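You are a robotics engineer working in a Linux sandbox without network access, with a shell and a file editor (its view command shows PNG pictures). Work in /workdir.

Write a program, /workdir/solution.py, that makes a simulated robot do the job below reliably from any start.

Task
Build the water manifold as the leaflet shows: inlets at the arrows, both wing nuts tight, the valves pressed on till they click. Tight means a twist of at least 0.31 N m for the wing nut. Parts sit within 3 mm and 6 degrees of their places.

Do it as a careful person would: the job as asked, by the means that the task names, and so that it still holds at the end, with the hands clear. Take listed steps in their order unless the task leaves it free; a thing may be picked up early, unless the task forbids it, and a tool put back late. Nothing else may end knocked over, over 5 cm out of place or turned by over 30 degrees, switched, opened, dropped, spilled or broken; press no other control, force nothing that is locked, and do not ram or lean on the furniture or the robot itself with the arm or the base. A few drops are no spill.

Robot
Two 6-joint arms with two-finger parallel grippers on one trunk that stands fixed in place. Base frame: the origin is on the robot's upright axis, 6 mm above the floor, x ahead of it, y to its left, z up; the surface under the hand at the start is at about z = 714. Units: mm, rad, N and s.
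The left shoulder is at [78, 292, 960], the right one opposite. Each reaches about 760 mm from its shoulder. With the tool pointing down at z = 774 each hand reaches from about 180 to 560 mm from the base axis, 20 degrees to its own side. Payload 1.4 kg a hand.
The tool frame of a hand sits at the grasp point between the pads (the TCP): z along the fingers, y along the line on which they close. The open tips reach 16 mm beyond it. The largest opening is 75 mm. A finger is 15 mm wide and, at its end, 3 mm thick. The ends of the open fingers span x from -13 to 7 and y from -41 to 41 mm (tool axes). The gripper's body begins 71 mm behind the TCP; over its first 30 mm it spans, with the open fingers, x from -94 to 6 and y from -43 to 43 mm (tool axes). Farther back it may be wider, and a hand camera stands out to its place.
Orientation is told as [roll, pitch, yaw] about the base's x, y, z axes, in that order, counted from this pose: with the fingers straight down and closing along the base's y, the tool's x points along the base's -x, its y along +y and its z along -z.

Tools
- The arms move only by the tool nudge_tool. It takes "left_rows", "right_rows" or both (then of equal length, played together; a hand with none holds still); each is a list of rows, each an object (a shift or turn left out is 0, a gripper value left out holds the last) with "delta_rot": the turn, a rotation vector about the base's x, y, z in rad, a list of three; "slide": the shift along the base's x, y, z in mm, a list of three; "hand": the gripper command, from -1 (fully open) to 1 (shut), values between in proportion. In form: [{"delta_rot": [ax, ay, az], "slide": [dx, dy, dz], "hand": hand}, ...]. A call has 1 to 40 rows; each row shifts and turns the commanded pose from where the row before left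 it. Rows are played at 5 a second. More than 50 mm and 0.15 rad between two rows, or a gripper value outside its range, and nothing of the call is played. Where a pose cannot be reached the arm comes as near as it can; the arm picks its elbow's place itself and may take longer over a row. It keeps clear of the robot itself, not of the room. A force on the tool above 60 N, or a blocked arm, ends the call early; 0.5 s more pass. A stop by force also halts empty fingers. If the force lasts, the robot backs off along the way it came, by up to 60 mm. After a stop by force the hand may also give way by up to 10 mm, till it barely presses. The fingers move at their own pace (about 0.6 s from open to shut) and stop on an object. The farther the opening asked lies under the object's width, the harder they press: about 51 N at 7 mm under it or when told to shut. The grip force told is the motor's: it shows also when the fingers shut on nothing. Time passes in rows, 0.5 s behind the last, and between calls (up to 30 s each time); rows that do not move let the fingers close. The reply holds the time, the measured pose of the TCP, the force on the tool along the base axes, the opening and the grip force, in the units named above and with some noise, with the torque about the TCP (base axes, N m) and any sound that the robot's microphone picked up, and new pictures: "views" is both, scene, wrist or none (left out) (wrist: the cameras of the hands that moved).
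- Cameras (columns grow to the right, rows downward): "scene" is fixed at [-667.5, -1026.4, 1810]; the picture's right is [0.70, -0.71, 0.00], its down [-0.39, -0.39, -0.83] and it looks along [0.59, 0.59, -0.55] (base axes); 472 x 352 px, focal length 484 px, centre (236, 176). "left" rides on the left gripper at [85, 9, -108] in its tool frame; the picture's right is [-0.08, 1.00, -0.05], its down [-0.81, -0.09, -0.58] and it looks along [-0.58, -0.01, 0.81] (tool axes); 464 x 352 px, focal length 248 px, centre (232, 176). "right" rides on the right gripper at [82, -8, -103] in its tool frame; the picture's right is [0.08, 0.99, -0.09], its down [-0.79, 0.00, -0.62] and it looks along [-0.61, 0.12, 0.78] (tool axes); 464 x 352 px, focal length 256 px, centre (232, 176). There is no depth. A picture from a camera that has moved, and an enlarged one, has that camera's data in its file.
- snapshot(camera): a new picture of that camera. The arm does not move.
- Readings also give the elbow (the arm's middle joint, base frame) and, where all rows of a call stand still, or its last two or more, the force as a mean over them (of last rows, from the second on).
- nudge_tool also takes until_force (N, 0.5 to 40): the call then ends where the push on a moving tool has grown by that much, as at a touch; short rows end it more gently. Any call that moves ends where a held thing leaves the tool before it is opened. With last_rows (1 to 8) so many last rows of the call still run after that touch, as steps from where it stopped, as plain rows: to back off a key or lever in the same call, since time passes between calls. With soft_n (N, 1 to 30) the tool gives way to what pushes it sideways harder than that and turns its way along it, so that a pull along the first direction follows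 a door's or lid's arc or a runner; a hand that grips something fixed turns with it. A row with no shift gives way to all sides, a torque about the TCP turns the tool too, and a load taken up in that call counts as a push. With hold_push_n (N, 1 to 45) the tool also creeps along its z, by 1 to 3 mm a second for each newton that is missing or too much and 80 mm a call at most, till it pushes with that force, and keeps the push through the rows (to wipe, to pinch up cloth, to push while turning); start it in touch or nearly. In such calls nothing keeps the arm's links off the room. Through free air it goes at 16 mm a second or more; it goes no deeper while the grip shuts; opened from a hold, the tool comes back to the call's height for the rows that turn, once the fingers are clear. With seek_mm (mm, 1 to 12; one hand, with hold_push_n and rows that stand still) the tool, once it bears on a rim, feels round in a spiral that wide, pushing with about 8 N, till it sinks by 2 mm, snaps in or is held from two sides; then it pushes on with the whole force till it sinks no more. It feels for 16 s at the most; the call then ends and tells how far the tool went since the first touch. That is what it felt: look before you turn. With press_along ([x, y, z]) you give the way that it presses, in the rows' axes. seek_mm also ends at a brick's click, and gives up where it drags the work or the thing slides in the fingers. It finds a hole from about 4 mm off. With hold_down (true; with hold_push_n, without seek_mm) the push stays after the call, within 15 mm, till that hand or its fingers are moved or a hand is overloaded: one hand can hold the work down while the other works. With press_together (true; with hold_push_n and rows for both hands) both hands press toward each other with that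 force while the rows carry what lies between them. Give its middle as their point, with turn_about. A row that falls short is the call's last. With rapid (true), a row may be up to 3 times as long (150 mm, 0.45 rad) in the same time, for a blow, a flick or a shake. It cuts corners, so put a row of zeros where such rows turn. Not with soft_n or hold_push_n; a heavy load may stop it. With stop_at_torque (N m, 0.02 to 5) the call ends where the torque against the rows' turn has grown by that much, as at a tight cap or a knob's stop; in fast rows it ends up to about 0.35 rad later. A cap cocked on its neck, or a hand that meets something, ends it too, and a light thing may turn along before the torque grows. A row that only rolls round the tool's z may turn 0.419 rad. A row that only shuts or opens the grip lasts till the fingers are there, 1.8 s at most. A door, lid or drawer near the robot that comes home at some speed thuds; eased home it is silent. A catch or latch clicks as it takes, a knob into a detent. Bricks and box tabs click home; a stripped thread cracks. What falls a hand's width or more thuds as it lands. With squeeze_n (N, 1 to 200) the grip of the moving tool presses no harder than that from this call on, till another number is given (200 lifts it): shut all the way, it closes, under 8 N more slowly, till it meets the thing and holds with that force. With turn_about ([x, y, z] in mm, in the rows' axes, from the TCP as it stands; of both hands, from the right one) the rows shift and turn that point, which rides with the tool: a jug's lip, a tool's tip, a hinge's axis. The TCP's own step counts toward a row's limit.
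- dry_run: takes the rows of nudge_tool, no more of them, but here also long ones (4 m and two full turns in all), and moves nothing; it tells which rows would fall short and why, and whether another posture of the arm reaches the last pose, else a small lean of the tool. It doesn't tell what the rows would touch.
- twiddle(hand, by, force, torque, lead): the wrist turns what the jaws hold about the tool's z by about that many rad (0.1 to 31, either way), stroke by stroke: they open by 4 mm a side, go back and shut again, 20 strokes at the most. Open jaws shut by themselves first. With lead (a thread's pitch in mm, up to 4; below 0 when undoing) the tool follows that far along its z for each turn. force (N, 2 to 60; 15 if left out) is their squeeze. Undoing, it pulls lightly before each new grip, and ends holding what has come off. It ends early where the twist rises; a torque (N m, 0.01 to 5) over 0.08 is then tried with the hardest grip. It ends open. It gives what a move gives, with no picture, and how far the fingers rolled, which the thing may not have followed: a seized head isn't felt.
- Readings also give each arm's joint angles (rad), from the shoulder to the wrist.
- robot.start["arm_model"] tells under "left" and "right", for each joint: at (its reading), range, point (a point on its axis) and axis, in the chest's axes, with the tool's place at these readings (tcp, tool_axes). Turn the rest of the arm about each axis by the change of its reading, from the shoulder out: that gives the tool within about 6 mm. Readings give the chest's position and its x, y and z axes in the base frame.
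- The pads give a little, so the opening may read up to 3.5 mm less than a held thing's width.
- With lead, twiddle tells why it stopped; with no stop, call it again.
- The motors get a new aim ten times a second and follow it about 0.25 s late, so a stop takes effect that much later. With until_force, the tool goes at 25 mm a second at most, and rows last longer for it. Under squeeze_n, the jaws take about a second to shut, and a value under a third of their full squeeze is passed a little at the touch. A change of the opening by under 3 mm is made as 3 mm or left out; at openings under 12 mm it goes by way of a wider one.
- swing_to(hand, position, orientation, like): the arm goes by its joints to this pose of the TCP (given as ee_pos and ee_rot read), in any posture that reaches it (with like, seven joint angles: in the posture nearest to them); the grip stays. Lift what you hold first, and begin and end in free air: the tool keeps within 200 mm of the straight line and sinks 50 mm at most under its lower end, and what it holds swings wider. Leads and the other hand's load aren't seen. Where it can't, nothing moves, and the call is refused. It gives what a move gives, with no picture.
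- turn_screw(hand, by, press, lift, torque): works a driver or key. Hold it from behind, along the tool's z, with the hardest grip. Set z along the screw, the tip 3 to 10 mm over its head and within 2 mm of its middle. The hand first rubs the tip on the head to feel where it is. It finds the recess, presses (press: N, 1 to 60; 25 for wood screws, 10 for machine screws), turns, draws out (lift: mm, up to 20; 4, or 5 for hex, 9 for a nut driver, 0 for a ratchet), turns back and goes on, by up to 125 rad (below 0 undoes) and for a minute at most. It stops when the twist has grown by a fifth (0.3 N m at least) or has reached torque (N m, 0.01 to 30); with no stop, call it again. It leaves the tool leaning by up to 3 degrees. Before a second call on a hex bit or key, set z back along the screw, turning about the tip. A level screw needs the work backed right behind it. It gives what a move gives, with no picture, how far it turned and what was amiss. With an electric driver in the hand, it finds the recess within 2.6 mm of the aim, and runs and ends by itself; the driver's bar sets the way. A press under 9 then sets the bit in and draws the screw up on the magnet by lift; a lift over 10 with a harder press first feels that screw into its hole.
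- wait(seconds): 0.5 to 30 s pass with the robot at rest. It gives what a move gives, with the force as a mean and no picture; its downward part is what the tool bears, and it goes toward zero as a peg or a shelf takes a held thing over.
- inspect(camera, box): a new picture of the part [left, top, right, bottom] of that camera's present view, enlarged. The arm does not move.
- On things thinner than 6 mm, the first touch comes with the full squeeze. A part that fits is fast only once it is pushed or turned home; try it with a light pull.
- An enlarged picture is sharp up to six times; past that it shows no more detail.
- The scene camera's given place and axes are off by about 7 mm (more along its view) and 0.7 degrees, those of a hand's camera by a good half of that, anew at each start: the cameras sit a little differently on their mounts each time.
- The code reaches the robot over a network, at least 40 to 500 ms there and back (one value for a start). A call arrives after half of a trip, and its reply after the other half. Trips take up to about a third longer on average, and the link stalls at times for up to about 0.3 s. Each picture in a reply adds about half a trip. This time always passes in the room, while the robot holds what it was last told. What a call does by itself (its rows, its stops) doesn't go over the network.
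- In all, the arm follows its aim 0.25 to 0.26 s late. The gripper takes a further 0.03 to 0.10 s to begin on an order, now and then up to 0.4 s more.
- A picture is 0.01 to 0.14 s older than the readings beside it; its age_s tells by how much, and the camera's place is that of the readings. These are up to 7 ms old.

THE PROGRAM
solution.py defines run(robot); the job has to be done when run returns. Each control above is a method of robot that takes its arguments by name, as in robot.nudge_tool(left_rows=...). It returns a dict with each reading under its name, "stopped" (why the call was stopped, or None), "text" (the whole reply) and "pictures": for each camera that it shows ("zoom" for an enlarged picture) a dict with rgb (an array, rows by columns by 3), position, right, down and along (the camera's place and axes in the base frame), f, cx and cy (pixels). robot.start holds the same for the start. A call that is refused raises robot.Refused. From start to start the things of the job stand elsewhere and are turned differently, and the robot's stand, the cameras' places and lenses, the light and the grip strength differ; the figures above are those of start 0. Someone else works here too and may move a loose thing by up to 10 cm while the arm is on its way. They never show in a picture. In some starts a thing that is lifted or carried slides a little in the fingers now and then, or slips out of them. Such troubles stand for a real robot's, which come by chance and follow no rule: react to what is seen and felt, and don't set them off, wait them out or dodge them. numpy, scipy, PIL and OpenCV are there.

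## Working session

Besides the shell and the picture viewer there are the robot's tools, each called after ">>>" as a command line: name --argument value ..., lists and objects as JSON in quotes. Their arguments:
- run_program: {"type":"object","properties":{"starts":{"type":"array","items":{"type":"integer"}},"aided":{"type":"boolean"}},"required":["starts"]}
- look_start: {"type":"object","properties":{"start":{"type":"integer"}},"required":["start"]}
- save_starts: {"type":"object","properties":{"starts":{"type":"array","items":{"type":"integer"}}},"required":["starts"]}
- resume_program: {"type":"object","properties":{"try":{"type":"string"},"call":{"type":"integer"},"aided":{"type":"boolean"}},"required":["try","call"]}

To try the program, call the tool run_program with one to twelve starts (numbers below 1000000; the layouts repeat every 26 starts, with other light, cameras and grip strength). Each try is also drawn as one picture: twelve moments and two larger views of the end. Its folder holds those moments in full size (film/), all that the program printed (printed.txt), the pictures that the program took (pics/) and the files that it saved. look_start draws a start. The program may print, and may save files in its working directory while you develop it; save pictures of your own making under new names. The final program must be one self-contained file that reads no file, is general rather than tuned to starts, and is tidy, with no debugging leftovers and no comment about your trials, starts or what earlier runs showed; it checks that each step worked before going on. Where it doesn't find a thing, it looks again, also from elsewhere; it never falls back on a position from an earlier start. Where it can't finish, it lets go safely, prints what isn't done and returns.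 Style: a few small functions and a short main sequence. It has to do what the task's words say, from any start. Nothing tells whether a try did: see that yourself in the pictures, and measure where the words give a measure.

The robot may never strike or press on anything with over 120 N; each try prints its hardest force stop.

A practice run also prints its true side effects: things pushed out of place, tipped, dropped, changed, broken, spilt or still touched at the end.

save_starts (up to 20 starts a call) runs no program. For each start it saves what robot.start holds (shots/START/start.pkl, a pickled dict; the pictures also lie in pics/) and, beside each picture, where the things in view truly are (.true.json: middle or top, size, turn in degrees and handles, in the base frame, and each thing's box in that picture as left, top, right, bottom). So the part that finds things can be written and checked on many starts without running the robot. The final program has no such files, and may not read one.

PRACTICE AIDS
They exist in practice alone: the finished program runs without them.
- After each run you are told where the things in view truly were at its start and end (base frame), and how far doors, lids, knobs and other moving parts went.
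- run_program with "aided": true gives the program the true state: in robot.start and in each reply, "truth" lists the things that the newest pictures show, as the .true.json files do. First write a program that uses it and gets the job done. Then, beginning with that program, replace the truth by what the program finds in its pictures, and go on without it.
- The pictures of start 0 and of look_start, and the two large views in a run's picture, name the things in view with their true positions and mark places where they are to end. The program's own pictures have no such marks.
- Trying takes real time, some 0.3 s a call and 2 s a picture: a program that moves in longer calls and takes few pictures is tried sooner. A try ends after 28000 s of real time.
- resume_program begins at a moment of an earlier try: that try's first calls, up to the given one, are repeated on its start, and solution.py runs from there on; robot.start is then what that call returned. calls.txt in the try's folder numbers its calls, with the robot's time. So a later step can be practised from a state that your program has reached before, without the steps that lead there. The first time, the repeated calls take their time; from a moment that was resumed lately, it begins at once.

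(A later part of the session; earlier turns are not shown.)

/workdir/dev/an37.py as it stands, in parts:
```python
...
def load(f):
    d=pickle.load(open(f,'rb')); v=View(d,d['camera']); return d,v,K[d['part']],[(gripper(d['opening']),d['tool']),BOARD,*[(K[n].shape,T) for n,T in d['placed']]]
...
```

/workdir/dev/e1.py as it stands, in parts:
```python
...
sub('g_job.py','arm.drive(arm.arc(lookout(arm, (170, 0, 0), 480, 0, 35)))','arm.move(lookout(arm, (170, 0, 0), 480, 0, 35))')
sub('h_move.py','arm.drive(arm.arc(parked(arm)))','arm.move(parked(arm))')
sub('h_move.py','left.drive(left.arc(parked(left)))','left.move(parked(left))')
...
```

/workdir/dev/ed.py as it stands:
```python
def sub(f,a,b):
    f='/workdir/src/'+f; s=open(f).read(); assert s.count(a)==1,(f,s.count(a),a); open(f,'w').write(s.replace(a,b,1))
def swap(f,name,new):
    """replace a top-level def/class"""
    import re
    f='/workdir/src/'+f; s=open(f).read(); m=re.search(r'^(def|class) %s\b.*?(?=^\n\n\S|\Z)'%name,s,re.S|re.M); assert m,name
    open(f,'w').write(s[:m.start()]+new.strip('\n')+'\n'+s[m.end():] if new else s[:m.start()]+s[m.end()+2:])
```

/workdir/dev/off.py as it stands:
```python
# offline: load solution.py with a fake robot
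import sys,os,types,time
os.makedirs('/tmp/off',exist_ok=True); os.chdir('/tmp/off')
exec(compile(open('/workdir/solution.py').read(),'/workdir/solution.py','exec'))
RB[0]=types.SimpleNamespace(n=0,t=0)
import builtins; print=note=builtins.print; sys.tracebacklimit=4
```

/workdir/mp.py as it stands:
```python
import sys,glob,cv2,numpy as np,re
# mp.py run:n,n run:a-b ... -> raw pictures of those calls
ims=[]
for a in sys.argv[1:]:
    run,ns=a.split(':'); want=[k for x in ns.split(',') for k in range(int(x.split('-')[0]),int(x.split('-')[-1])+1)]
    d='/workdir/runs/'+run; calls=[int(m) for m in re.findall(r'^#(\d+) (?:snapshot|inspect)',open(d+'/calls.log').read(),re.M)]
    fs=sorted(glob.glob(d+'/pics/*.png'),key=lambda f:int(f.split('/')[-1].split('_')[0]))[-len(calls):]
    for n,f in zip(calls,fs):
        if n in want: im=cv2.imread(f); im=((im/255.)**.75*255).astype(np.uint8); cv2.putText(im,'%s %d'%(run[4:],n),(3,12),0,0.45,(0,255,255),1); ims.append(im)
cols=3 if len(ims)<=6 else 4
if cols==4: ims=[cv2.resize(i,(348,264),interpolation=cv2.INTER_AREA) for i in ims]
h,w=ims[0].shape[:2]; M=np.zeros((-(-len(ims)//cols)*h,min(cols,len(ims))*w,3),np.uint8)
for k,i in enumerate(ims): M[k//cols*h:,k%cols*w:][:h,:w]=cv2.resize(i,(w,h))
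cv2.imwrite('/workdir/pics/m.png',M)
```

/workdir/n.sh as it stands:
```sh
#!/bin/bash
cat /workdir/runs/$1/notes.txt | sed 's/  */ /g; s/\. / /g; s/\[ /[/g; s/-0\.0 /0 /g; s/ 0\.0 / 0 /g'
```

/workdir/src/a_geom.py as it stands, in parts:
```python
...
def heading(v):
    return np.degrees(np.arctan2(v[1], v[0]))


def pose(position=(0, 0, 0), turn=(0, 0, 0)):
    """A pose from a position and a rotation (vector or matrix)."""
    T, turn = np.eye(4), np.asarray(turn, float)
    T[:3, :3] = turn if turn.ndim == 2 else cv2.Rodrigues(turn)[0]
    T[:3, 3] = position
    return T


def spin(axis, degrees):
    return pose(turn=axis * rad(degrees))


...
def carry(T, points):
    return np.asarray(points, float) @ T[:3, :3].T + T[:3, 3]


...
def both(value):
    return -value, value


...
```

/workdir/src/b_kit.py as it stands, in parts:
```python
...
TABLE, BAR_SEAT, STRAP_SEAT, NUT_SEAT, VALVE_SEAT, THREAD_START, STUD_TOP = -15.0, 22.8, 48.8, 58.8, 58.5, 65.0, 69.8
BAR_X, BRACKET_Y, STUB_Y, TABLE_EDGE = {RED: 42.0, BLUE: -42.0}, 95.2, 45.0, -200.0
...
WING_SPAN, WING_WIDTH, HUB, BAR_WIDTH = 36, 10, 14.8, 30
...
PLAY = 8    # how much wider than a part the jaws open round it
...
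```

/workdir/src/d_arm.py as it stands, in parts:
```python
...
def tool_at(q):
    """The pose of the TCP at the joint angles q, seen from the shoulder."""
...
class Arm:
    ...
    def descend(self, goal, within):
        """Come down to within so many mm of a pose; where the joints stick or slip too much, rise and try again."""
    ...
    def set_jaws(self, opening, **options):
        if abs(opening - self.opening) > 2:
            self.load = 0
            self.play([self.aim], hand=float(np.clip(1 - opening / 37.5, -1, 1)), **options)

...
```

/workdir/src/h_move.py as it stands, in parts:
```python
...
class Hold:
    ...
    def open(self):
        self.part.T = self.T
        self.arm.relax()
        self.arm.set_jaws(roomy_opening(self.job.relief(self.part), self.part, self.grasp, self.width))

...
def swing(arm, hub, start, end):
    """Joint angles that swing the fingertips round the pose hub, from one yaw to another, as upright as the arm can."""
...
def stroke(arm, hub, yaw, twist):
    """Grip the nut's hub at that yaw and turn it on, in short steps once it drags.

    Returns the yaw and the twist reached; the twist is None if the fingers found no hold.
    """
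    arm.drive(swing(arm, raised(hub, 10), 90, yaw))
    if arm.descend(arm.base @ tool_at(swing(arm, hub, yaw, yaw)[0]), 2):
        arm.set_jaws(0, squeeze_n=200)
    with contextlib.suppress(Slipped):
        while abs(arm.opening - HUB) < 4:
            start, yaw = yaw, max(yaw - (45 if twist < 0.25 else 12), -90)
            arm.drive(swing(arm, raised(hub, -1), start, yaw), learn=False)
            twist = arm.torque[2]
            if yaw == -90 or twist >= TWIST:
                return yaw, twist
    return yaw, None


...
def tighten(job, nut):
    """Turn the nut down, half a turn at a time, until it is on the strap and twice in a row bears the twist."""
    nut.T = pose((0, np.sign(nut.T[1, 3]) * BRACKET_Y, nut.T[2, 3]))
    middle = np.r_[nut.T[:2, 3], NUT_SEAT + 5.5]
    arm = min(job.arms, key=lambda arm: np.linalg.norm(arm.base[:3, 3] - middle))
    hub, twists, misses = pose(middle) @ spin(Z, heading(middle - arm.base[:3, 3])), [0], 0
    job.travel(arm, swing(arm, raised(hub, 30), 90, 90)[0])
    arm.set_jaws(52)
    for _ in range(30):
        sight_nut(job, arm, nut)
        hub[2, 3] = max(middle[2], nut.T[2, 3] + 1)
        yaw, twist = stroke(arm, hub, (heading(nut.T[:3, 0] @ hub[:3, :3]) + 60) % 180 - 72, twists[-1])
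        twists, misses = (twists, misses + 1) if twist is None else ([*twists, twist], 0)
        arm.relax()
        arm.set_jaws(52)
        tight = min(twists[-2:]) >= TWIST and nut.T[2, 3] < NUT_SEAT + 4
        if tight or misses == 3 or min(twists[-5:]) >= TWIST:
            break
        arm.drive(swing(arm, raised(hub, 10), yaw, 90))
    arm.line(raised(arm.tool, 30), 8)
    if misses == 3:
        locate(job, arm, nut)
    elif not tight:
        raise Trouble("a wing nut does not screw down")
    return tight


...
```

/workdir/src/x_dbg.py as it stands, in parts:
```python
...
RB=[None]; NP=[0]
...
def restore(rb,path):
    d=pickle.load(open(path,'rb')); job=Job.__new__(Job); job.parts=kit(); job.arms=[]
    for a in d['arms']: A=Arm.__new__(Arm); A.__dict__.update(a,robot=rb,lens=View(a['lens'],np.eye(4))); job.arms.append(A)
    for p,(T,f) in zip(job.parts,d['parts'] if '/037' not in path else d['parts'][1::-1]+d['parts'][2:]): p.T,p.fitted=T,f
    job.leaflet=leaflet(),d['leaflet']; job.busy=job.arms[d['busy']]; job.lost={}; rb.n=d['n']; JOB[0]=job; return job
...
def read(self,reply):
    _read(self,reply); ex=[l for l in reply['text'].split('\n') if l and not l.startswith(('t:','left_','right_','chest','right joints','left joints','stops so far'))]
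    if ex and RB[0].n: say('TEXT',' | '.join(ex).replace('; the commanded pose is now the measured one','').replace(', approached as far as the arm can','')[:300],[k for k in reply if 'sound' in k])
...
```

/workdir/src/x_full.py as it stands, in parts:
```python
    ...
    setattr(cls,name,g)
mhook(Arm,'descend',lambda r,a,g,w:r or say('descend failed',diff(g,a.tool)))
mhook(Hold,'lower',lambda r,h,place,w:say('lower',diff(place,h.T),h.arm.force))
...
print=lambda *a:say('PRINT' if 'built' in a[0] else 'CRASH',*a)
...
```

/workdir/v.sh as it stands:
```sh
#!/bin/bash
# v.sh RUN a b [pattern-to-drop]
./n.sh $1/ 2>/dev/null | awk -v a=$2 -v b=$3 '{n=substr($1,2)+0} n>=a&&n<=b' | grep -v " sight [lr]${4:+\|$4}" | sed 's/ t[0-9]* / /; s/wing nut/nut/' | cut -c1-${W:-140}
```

```bash
cd /workdir && W=100 ./v.sh 042_start5 520 900 "stops so far: [0-9] \[" | sed 's/stops so far: . | stopped in//; s/stroke //; s/descend failed/DF/' | paste - - - | cut -c1-200; for s in 0 1 2 3 4 6 7 11 15 18; do echo -n "$s: "; grep "stroke\|FITTED wing" runs/042_start$s/notes.txt | awk '{if($3=="FITTED")printf "| "; else printf "%s ",$5}' | sed 's/0\./\./g'; echo; done
```

```text
#534 94>-90 0.05 13.2 z 62.3	#548 DF [0.9 -0.6 3.2 0.1 -0.3 -0.1]	#548 97>97 None 52.2 z 61.9
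#560 97>-90 0.06 13.2 z 61.5	#575 94>-90 0.19 13.0 z 60.8	#590 98>-19 0.71 13.1 z 60.6
#604 DF [1.2 -0.2 4.0 0.1 -0.4 0.3]	#604 -4>-4 None 52.1 z 60.7	#620 -4>-28 0.72 13.2 z 60.7
#624 FITTED nut	#624 plan nut [-68.0 321.0 3.0 89.7 -4.5 9.0] 5.64	#629 refit nut [-75.6 320.4 0.8 88.9 -3.4 8.6] d [-7.6 -0.7 -2.2 -0.9 1.0 -0.5] 0.67
#635 take nut ('left', '[0.9 14.7 17.3 179.4 54.1 86.1]', 36.0, 34.4, '[-74.1 304.6 58.0 -179.6 -35.	#636 sight failed	#637 refit nut [-77.6 321.8 48.5 97.2 -3.8 9.0] d [-0.8 0.3 5.5 7.9 0.5 0.7] 0.65
#637 dest [-76.1 329.0 1.3 15.0 0 10.0] 782 4.6	#640 refit nut [-75.3 324.0 44.7 0.7 -0.7 11.1] d [1.5 -4.8 0.1 -14.1 -3.7 1.2] 0.68	#640 dest [-76.1 329.0 1.3 15.0 0 10.0] 782 4.6
#642 lower [-0.2 0.1 1.1 -0.1 0 0.0] [-0.3 0.3 1 ]	#648 refit nut [-77.7 332.8 -1.1 1.1 0.3 18.0] d [-1.5 3.7 -2.1 1.1 0.6 8.0] 0.92	#648 plan nut [-77.7 332.8 0.1 1.1 0.3 18.0] 0.96
#651 refit nut [-79.3 334.8 -1.4 0.6 0.4 18.7] d [-1.6 2.0 -1.4 -0.5 0 0.7] 0.89	#655 take nut ('left', '[2.0 0 18.3 -179.8 -15.2 180.0]', 14.8, 13.7, '[-78.3 335.6 56.6 179.0 -16.2	#656 sight failed
#657 refit nut [-80.7 335.2 39.1 0.3 -0.4 19.4] d [-0.2 0 0.7 -0.3 -1.6 0.7] 0.87	#657 dest [0.0 95.2 65.0 0 0.0 -150.0] -10 0.0	#660 refit nut [0.9 94.6 115.6 -0.1 2.0 -149.9] d [0.3 0.2 0.7 1.4 -0.8
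#660 dest [0.0 95.2 65.0 0 0.0 -150.0] -10 0.0	#663 refit nut [-1.2 95.8 87.1 -0.1 0.3 -150.2] d [0 0 0 -0.3 -0.2 0.2] 0.78	#672 wiggle [-1.7 97.3 63.2 0.1 0.2 -150.1]
#674 wiggle [-0.4 96.2 65.3 0.3 0.2 -149.9]	#675 lower [0.4 0.2 1.7 0.1 -0.1 -0.0] [-2.4 3.3 0.6]	#675 insert True [0.4 0.2 1.7 0.1 -0.1 -0.0]
#681 refit nut [0.4 95.6 66.7 -0.9 1.8 -148.9] d [0.0 0.2 0 1.6 -0.9 1.2] 0.79	#695 50>-90 0.04 13.3 z 66.6	#710 68>68 None 4.9 z 67.0
#720 87>87 None 5.0 z 66.4	#735 68>68 None 5.2 z 67.0	#739 refit nut None d None 0.13
#740 sight failed	#741 search nut [277.3 -70.7 -8.5 0 0.0 67.3] 0.00 vis 0.00	#742 search nut [37.6 10.2 31.6 85.4 -12.5 -58.0] 0.49 vis 0.14
#743 search nut [-7.8 21.6 16.5 110.7 3.6 -88.2] 0.62 vis 0.33	#744 search nut [-66.5 116.6 66.3 130.9 -8.0 -176.4] 0.26 vis 1.00	#745 search nut [195.9 144.6 -3.9 89.6 21.2 -55.7] 0.45 vis 0.38
#749 search nut [191.6 116.1 -9.8 87.6 -22.3 154.4] 0.46 vis 0.15	#750 search nut [13.6 31.0 24.1 89.5 17.9 12.7] 0.81 vis 0.97	#750 plan nut [13.6 31.0 24.1 89.5 17.9 12.7] 14.61
#755 refit nut [12.6 30.9 23.0 89.8 17.8 11.9] d [-1.0 -0.1 -1.1 0.3 -0.1 -0.8] 0.68	#760 take nut ('right', '[-17.2 3.3 19.7 -137.3 -51.3 -108.1]', 10.0, 9.4, '[-1.0 8.2 71.4 179.1 29.	#762 refit nut
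#762 dest [-84.9 -258.9 2.2 22.0 0 0.0] 1128 5.3	#764 sight failed	#765 refit nut None d None 0.08
#765 dest [-84.9 -258.9 2.2 22.0 0 0.0] 1128 5.3	#767 lower [3.4 -1.3 5.0 -0.7 -1.0 -0.4] [-1.1 1.8 4.9]	#773 sight failed
#774 refit nut [-79.6 -265.4 1.9 -0.3 -1.2 -21.7] d [1.8 -5.2 -3.2 0.3 -0.2 -21.3] 0.85	#774 plan nut [-79.6 -265.4 0.1 -0.3 -1.2 -21.7] 0.78	#777 refit nut [-79.9 -266.5 -0.5 -0.6 -1.7 -21.0] d [-0.3
#781 take nut ('right', '[2.6 0 18.2 179.9 -15.1 180.0]', 14.8, 13.7, '[-80.1 -266.7 57.7 -179.4 -13	#782 sight failed	#783 refit nut [-82.9 -265.6 41.5 0.5 0.4 -20.9] d [-0.6 0.5 2.0 1.7 1.0 0.1] 0.9
#783 dest [0.0 95.2 65.0 0 0.0 150.0] -14 0.0	#786 refit nut [0.6 95.1 123.6 -1.1 0.5 148.8] d [0.5 -0.1 0.9 -0.3 -0.3 -0.6] 0.79	#786 dest [0.0 95.2 65.0 0 0.0 150.0] -14 0.0
#789 refit nut [-2.3 94.8 77.9 -1.9 -0.1 149.5] d [0.2 0.3 -0.1 2.2 -1.4 -0.8] 0.77	#798 wiggle [-0.8 96.1 66.9 -0.2 0.3 150.2]	#800 wiggle [-1.3 97.1 66.9 -0.1 -0.1 150.1]
#801 lower [-0.5 1.1 1.9 0 -0.1 0.0] [-1.7 1 1.9]	#801 insert True [-0.5 1.1 1.9 0 -0.1 0.0]	#807 refit nut [0.5 95.1 67.1 0 0.7 149.1] d [1.0 -1.1 0.2 -0.4 -0.5 -1.0] 0.71
#818 -9>-90 0.03 13.4 z 66.6	#831 95>-90 0.07 14.0 z 66.5	#844 94>-90 0.09 13.7 z 65.9
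#858 DF [-1.0 0.9 -3.7 0.2 0.3 0.0]	#858 92>92 None 51.7 z 65.2	#871 DF [2.3 -1.4 6.5 -0.3 -0.6 0.3]
#871 92>92 None 51.7 z 62.5	#883 93>-90 0.05 14.2 z 63.9	#896 94>-90 0.06 13.9 z 64.6
0: .07 .09 .1 .08 .09 .07 .11 .09 .1 .05 .08 .06 .28 .75 .63 | .08 .11 .12 .11 .11 .1 .06 .07 .08 .08 .08 .09 .19 .69 .75 | 
1: None .12 .06 .07 .09 .07 .08 .1 .05 .07 .08 .11 .13 .72 .81 | .04 .08 .03 .07 .08 .06 .06 .07 .08 .07 .07 .02 .5 .6 .78 | 
2: .09 .07 .07 .06 .13 .09 .1 .05 .07 .08 .05 .06 .34 .61 .7 | .11 .07 .05 .08 .1 .05 .08 .07 .09 .06 .07 .1 .28 .77 .81 | 
3: None .07 None .05 .06 .04 .09 .06 .09 .06 .05 .05 .03 .07 .72 .77 | .11 .04 .06 .05 .08 .06 .08 .09 .04 .06 .06 .08 .68 None .61 | 
4: .08 .03 .08 .07 .07 .08 .09 .07 .1 .11 .1 .07 .4 .68 .66 | .06 .1 None .09 .08 .09 .08 .06 .05 .09 .08 .07 .07 .67 .66 | 
6: .08 .06 .1 .08 .08 .07 .09 .1 .03 .08 .04 .09 .61 .6 | .08 .06 .1 .07 .07 .07 .07 .05 .05 .07 .04 .08 .75 .62 | 
7: .05 .07 .09 .09 .09 .12 .08 .07 .08 .05 .11 .09 .65 .72 | .06 .05 .06 .07 .03 .02 None .06 .07 None .07 .1 .08 .06 .68 .69 | 
11: .1 .13 .09 .14 .08 .06 .07 .14 .08 .12 .09 .18 .68 .7 | .09 .04 .07 .11 .05 .12 .11 .08 .11 .08 .08 .07 .47 .75 .7 | 
15: .06 .08 .06 .1 .09 .03 .06 .05 .03 .07 .08 .07 .64 .63 | .08 .09 .1 .06 .09 .06 .09 .06 .11 .11 .09 .16 .71 None .6 | 
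18: .09 .1 .09 .13 .08 .09 .04 .07 .08 .1 .06 .1 .74 .65 | .1 .08 .12 .09 .11 .1 .08 .1 .12 .08 .04 .1 .35 .65 .64 | 
```

```bash
cd /workdir/dev && cat > t16.py <<'E'
exec(open('off.py').read()); say=lambda *a:0
for st in (17,7,5,3,1,15):
  job=restore(RB[0],'/workdir/runs/042_start%d/d/cp_6.pkl'%st); o=[]
  for y in both(BRACKET_Y):
    middle=np.array([0,y,NUT_SEAT+5.5]); arm=min(job.arms,key=lambda a:np.linalg.norm(a.base[:3,3]-middle))
    hub=pose(middle)@spin(Z,heading(middle-arm.base[:3,3]))
    o.append('%s r%.0f h%.0f'%(arm.side,np.linalg.norm((middle-arm.base[:3,3])[:2]),heading(middle-arm.base[:3,3]))+str([int(np.degrees(np.arccos(-(arm.base@tool_at(swing(arm,hub,a,a)[0]))[2,2]-1e-9))+.5) for a in (105,90,45,0,-45,-90)]))
  print(st,*o)
rec=pickle.load(open('/workdir/runs/042_start17/d/rec.pkl','rb'))
for r in rec:
    if 793<=r['n']<=800 or 832<=r['n']<=839 or 952<=r['n']<=971 or 1003<=r['n']<=1008:
        T=r['tool']; print(r['n'],carry(T,(-.5,0,16)).round(1)-(0,95.2,0),'lean %.0f'%np.degrees(np.arccos(-T[2,2])),'yaw %.0f'%heading(-T[:3,0]),r['F'],r['q'].round(2),r['o'])
E
python3 t16.py 2>&1 | tail -50; cd ..; python3 mp.py 042_start17:951-953,961-963,1002-1004 042_start5:698-700,712-714,722-724
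```

```text
17 right r500 h23[0, 0, 3, 6, 3, 0] left r567 h-22[8, 11, 18, 20, 18, 11]
7 right r519 h11[0, 0, 7, 10, 7, 0] left r544 h-35[3, 6, 12, 15, 12, 6]
5 right r470 h15[0, 0, 0, 0, 0, 0] left r542 h-33[3, 6, 13, 15, 13, 6]
3 right r549 h24[5, 7, 14, 17, 14, 7] left r493 h-23[0, 0, 1, 4, 1, 0]
1 right r463 h13[0, 0, 0, 0, 0, 0] left r513 h-37[0, 0, 6, 8, 6, 0]
15 right r458 h20[0, 0, 0, 0, 0, 0] left r498 h-31[0, 0, 3, 5, 3, 0]
793 [ 0.7 -0.3 66.6] lean 11 yaw 67 [ 6.5 -1.8 -0.3] [-0.39  1.19  0.62  1.19 -0.02 -1.44] {}
795 [ 1.9 -0.6 82.2] lean 12 yaw 67 [-4.8  1.9  0.1] [-0.39  1.19  0.56  1.25 -0.02 -1.44] {}
796 [ 1.2 -0.5 64.2] lean 11 yaw 67 [ 7.9 -3.2 -0.1] [-0.39  1.18  0.64  1.18 -0.02 -1.44] {}
797 [ 2.1 -0.3 64.9] lean 11 yaw 67 [1.3 0.  0.4] [-0.39  1.19  0.63  1.18 -0.01 -1.44] {'squeeze_n': 200}
798 [-0.2  1.4 65.3] lean 17 yaw 24 [-7.5  3.6  0.1] [-0.42  1.22  0.54  1.14 -0.01 -0.69] {}
799 [ 2.8 -0.6 66.2] lean 21 yaw -22 [-7.3  4.8  0.7] [-0.48  1.17  0.64  1.02 -0.    0.03] {}
834 [-0.7  0.9 65.5] lean 10 yaw 69 [ 5.3 -1.8 -1.3] [-0.39  1.19  0.62  1.21 -0.01 -1.47] {}
835 [-0.3  0.2 64.7] lean 10 yaw 69 [-8.4  2.2 -0.5] [-0.39  1.21  0.59  1.23 -0.01 -1.47] {}
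836 [ 0.   0.  65.8] lean 10 yaw 69 [-7.7  2.5 -0.7] [-0.39  1.22  0.58  1.24 -0.01 -1.47] {'squeeze_n': 200}
837 [ 2.  -0.3 66. ] lean 18 yaw 26 [ 7.3 -4.5  2.1] [-0.42  1.18  0.63  1.08 -0.01 -0.72] {}
838 [ 2.5 -1.9 67.1] lean 21 yaw -20 [-2.5  0.3  4.1] [-0.47  1.17  0.65  1.02 -0.01  0.01] {}
839 [-3.9 -1.8 71. ] lean 16 yaw -67 [-7.1  4.4  2. ] [-0.54  1.22  0.54  1.16  0.02  0.74] {}
954 [ 0.4  0.5 76.1] lean 17 yaw -73 [-5.   4.7 -0.6] [-0.54  1.17  0.62  1.11  0.03  0.86] {}
955 [-0.6  1.5 65.7] lean 17 yaw -73 [-5.6  3.6  3.8] [-0.54  1.18  0.64  1.08  0.04  0.86] {}
956 [ 1.1 -2.2 71.3] lean 17 yaw -73 [-1.9  0.7  0.2] [-0.54  1.22  0.54  1.15  0.04  0.86] {}
957 [ 0.1 -1.7 65.5] lean 17 yaw -73 [ 6.6 -4.2  1.4] [-0.54  1.19  0.62  1.09  0.04  0.86] {}
958 [ 1.1 -3.  69.6] lean 17 yaw -74 [ 4.7 -4.6  0.2] [-0.54  1.18  0.62  1.09  0.03  0.86] {'squeeze_n': 200}
960 [-1.1 -4.  68. ] lean 17 yaw -74 [ 3.8 -2.4  1.1] [-0.54  1.18  0.63  1.09  0.02  0.86] {}
961 [ 2.8  2.1 76.1] lean 11 yaw 68 [-3.6  0.7 -0.6] [-0.39  1.18  0.6   1.21  0.   -1.44] {}
964 [ 0.   0.9 69.2] lean 17 yaw -69 [ 7.  -4.4  0.2] [-0.54  1.18  0.63  1.08  0.03  0.8 ] {}
965 [ 0.1 -1.8 66.8] lean 17 yaw -70 [-4.6  2.8  0.8] [-0.54  1.2   0.61  1.09  0.04  0.8 ] {}
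966 [-1.4 -1.  75.2] lean 17 yaw -70 [-7.6  2.6  0.2] [-0.53  1.22  0.52  1.16  0.03  0.8 ] {}
967 [-2.5  0.6 65.8] lean 17 yaw -69 [ 2.2 -1.8 -0.1] [-0.53  1.2   0.6   1.11  0.03  0.8 ] {}
969 [ 2.  -1.4 78.1] lean 17 yaw -70 [-2.9  1.   0.4] [-0.53  1.22  0.51  1.16  0.04  0.8 ] {}
970 [ 0.6 -0.8 66.1] lean 17 yaw -70 [ 8.4 -4.8  2. ] [-0.53  1.19  0.62  1.08  0.03  0.8 ] {}
971 [-1.4 -1.8 70.1] lean 17 yaw -70 [-1.5  0.9 -0.7] [-0.54  1.19  0.61  1.1   0.02  0.8 ] {'squeeze_n': 200}
1005 [-1.2  1.7 63.4] lean 8 yaw 83 [-4.3  1.3 -2. ] [-0.4   1.19  0.63  1.24  0.01 -1.71] {}
1006 [ 0.7  0.7 65.8] lean 8 yaw 83 [-8.3  3.1 -0.4] [-0.4   1.22  0.58  1.27  0.01 -1.71] {}
1007 [ 0.8 -0.2 66.5] lean 8 yaw 82 [-2.2  2.3 -0.2] [-0.4   1.22  0.56  1.28  0.01 -1.71] {'squeeze_n': 200}
1008 [-1.5  0.3 68.5] lean 10 yaw 72 [-9.4  3.6  1. ] [-0.39  1.19  0.61  1.23 -0.01 -1.52] {}
```

View /workdir/pics/m.png

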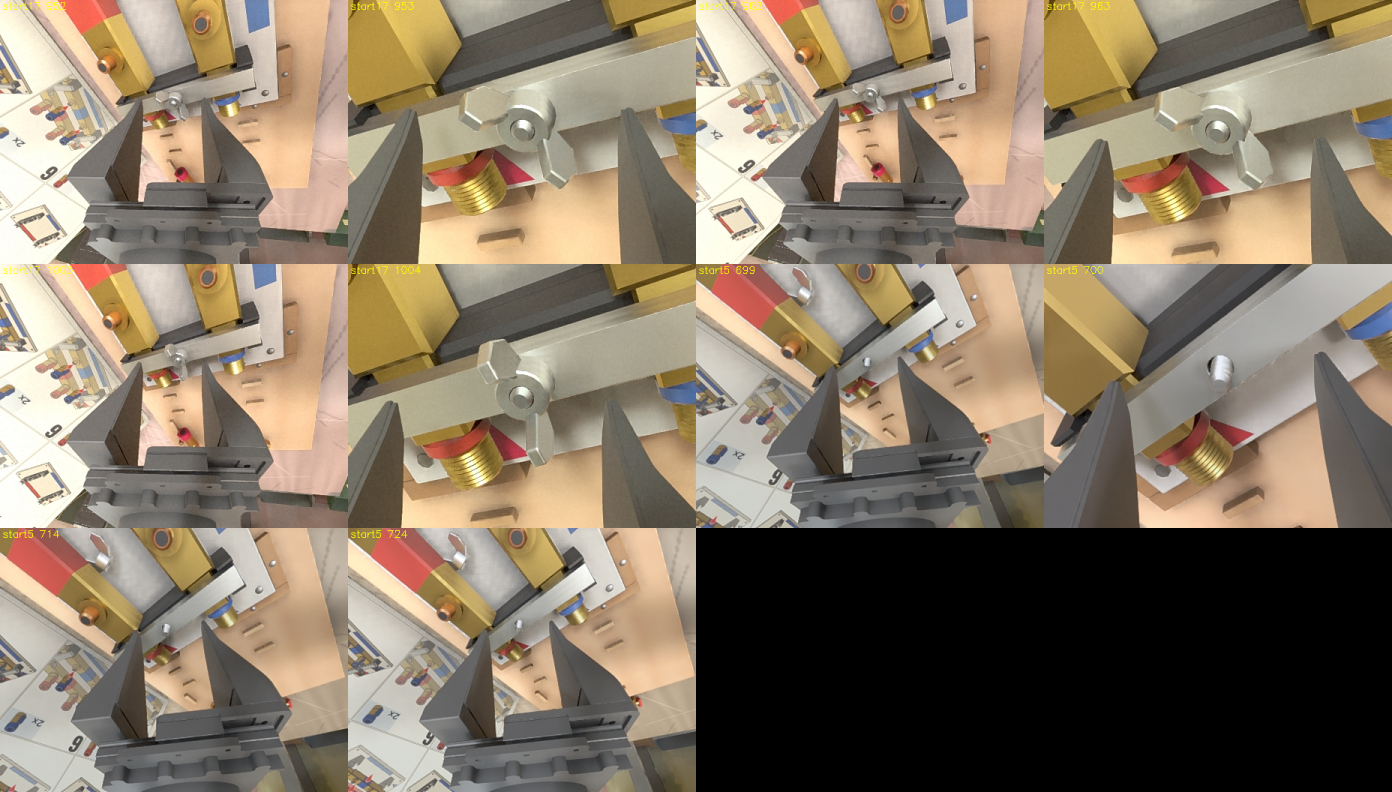

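```bash
cd /workdir/dev && cat > e2.py <<'E'
from ed import *
sub('h_move.py','''    if arm.descend(arm.base @ tool_at(swing(arm, hub, yaw, yaw)[0]), 2):
        arm.set_jaws(0, squeeze_n=200)
''','''    arm.set_jaws(HUB + 2 * PLAY)
    if arm.descend(arm.base @ tool_at(swing(arm, hub, yaw, yaw)[0]), 2):
        arm.set_jaws(0, squeeze_n=200)
        arm.load = -4
''')
sub('h_move.py','''"""Grip the nut's hub at that yaw and turn it on, in short steps once it drags.''','''"""Grip the nut's hub at that yaw, bear down lightly and turn it on, in short steps once it drags.''')
sub('h_move.py','NUT_SEAT + 5.5]','NUT_SEAT + 5]')
E
python3 e2.py; cd ..; f(){ W=175 ./v.sh $1 $2 $3 "stops so far: [0-9] \[\|sight failed\|search.* 0\.[0-4]" | sed 's/stops so far: . | stopped in//; s/descend failed/DF/; s/ d \[.*\] / /'; echo; }; f 042_start11 565 650; f 042_start6 800 822; f 042_start18 466 490;  f 042_start15 970 1025
```

```text
#568 refit nut [-104.4 256.8 6.9 88.3 17.2 -10.6] 0.79
#568 plan nut [-104.4 256.8 7.3 88.3 17.2 -10.6] 5.81
#572 refit nut [-103.8 259.2 7.8 91.6 16.4 -9.4] 0.90
#578 take nut None
#582 search nut [-105.7 258.1 7.5 89.8 17.0 -9.7] 0.82 vis 1.00
#582 plan nut [-105.7 258.1 7.3 89.8 17.0 -9.7] 5.44
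#585 refit nut [-105.8 258.9 8.1 91.6 16.7 -9.2] 0.91
#591 take nut None
#595 search nut [-106.3 258.1 7.6 89.4 17.0 -9.6] 0.84 vis 1.00
#595 plan nut [-106.3 258.1 7.3 89.4 17.0 -9.6] 6.49
#598 refit nut [-105.7 258.3 8.1 91.1 17.0 -8.9] 0.89
#606 take nut None
#610 search nut [-106.4 258.1 7.8 89.5 17.0 -9.5] 0.84 vis 1.00
#610 plan nut [-106.4 258.1 7.3 89.5 17.0 -9.5] 6.68
#613 refit nut [-107.3 257.8 6.3 86.5 13.3 -8.7] 0.89
#620 take nut ('left', '[-2.3 9.8 15.7 -179.8 56.5 103.2]', 36.0, 34.6, '[-107.8 241.2 60.1 -179.9 -30.0 82.0]')
#622 refit nut [-104.9 257.6 50.2 88.6 15.7 -11.3] 0.82
#622 dest [13.3 190.3 1.2 14.4 4.3 100.5] 1297 3.3
#625 refit nut [18.9 190.3 47.2 14.1 4.1 103.6] 0.87
#625 dest [13.3 190.3 1.2 14.4 4.3 100.5] 1297 3.3
#628 lower [2.1 -1.1 1.7 -0.3 -0.7 -0.0] [-2 1.6 4.9]
#634 refit nut [12.6 189.0 0 -1.1 -0.9 101.0] 0.80
#634 plan nut [12.6 189.0 0.1 -1.1 -0.9 101.0] 0.10
#637 refit nut [10.0 188.3 -0.5 0.7 -1.9 97.9] 0.71
#641 take nut ('left', '[1.3 0 18.8 180.0 5.0 0.2]', 14.8, 14.0, '[7.9 189.7 58.2 -178.5 2.8 98.2]')
#643 refit nut [8.1 189.4 39.5 0.7 0.3 97.7] 0.76
#643 dest [0.0 95.2 65.0 0 0.0 180.0] -12 0.0
#646 refit nut [-0.2 95.6 107.7 -0.2 0.3 -179.9] 0.85
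#646 dest [0.0 95.2 65.0 0 0.0 180.0] -12 0.0
#649 refit nut [0.7 94.7 88.4 0 0.9 179.6] 0.82

#801 refit red valve [-10.5 330.9 11.8 88.6 17.8 24.9] 0.95
#810 DF [-1.0 0.1 7.2 0.2 0.5 -0.1]
#812 take red valve None
#816 search red valve [-7.4 329.6 10.9 87.4 17.4 24.7] 0.79 vis 1.00
#816 plan red valve [-7.4 329.6 10.7 87.4 17.4 24.7] 10.13
#819 refit red valve [-8.4 329.8 12.1 89.0 17.3 25.5] 0.89

#468 refit nut [-71.1 376.7 -8.0 63.8 -26.1 -42.1] 0.76
#474 take nut None
#478 plan nut [-60.9 385.5 -15.0 -0.2 0.4 10.5] 0.25
#481 refit nut [-58.4 386.5 -13.9 0.6 -1.2 11.3] 0.84
#485 take nut ('left', '[-1.6 0 18.1 179.7 0 -179.6]', 14.8, 13.8, '[-59.5 385.7 47.6 179.3 0.9 -168.7]')
#487 refit nut [-57.8 386.1 30.0 -0.3 2.0 10.1] 0.73
#487 dest [0.0 95.2 65.0 0 0.0 -30.0] -2 0.0
#490 refit nut [0.4 95.4 112.5 0.4 0.1 -29.3] 0.77
#490 dest [0.0 95.2 65.0 0 0.0 -30.0] -2 0.0

#971 refit blue valve [-42.1 -44.7 58.2 -0.3 0.4 -179.3] 1.00
#971 FITTED blue valve
#971 plan blue valve [92.1 -331.4 5.8 86.2 -21.1 40.1] inf
#971 PUSH blue valve [92.1 -331.4 5.8 86.2 -21.1 40.1] [141.4 -335.9 22.2 -160.0 0 -120.0] [104.4 -351.7 22.2 -160.0 0 -120.0]
#973 refit blue valve [95.5 -333.0 12.4 89.4 -23.6 35.9] 0.92
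#973 plan blue valve [95.5 -333.0 10.8 89.4 -23.6 35.9] 13.93
#976 refit blue valve [91.7 -334.0 14.3 91.2 -12.9 35.8] 0.75
#986 DF [-6.9 0.4 -4.7 0 1.1 -0.0]
#988 take blue valve None
#992 search blue valve [94.0 -333.8 4.9 87.0 -14.1 39.5] 0.77 vis 0.91
#992 plan blue valve [94.0 -333.8 4.9 87.0 -14.1 39.5] 11.06
#995 refit blue valve [89.1 -336.4 11.5 90.5 -13.8 39.9] 0.73
#1007 take blue valve None
#1011 search blue valve [97.4 -331.1 6.7 88.9 12.5 33.5] 0.81 vis 0.94
#1011 plan blue valve [97.4 -331.1 6.7 88.9 12.5 33.5] 11.57
#1014 refit blue valve [92.7 -333.3 11.1 90.4 14.0 34.4] 0.88
#1025 take blue valve ('right', '[-5.7 9.9 48.0 0.3 80.0 -59.7]', 23.8, 22.9, '[116.4 -374.3 60.4 164.0 9.1 121.5]')
```

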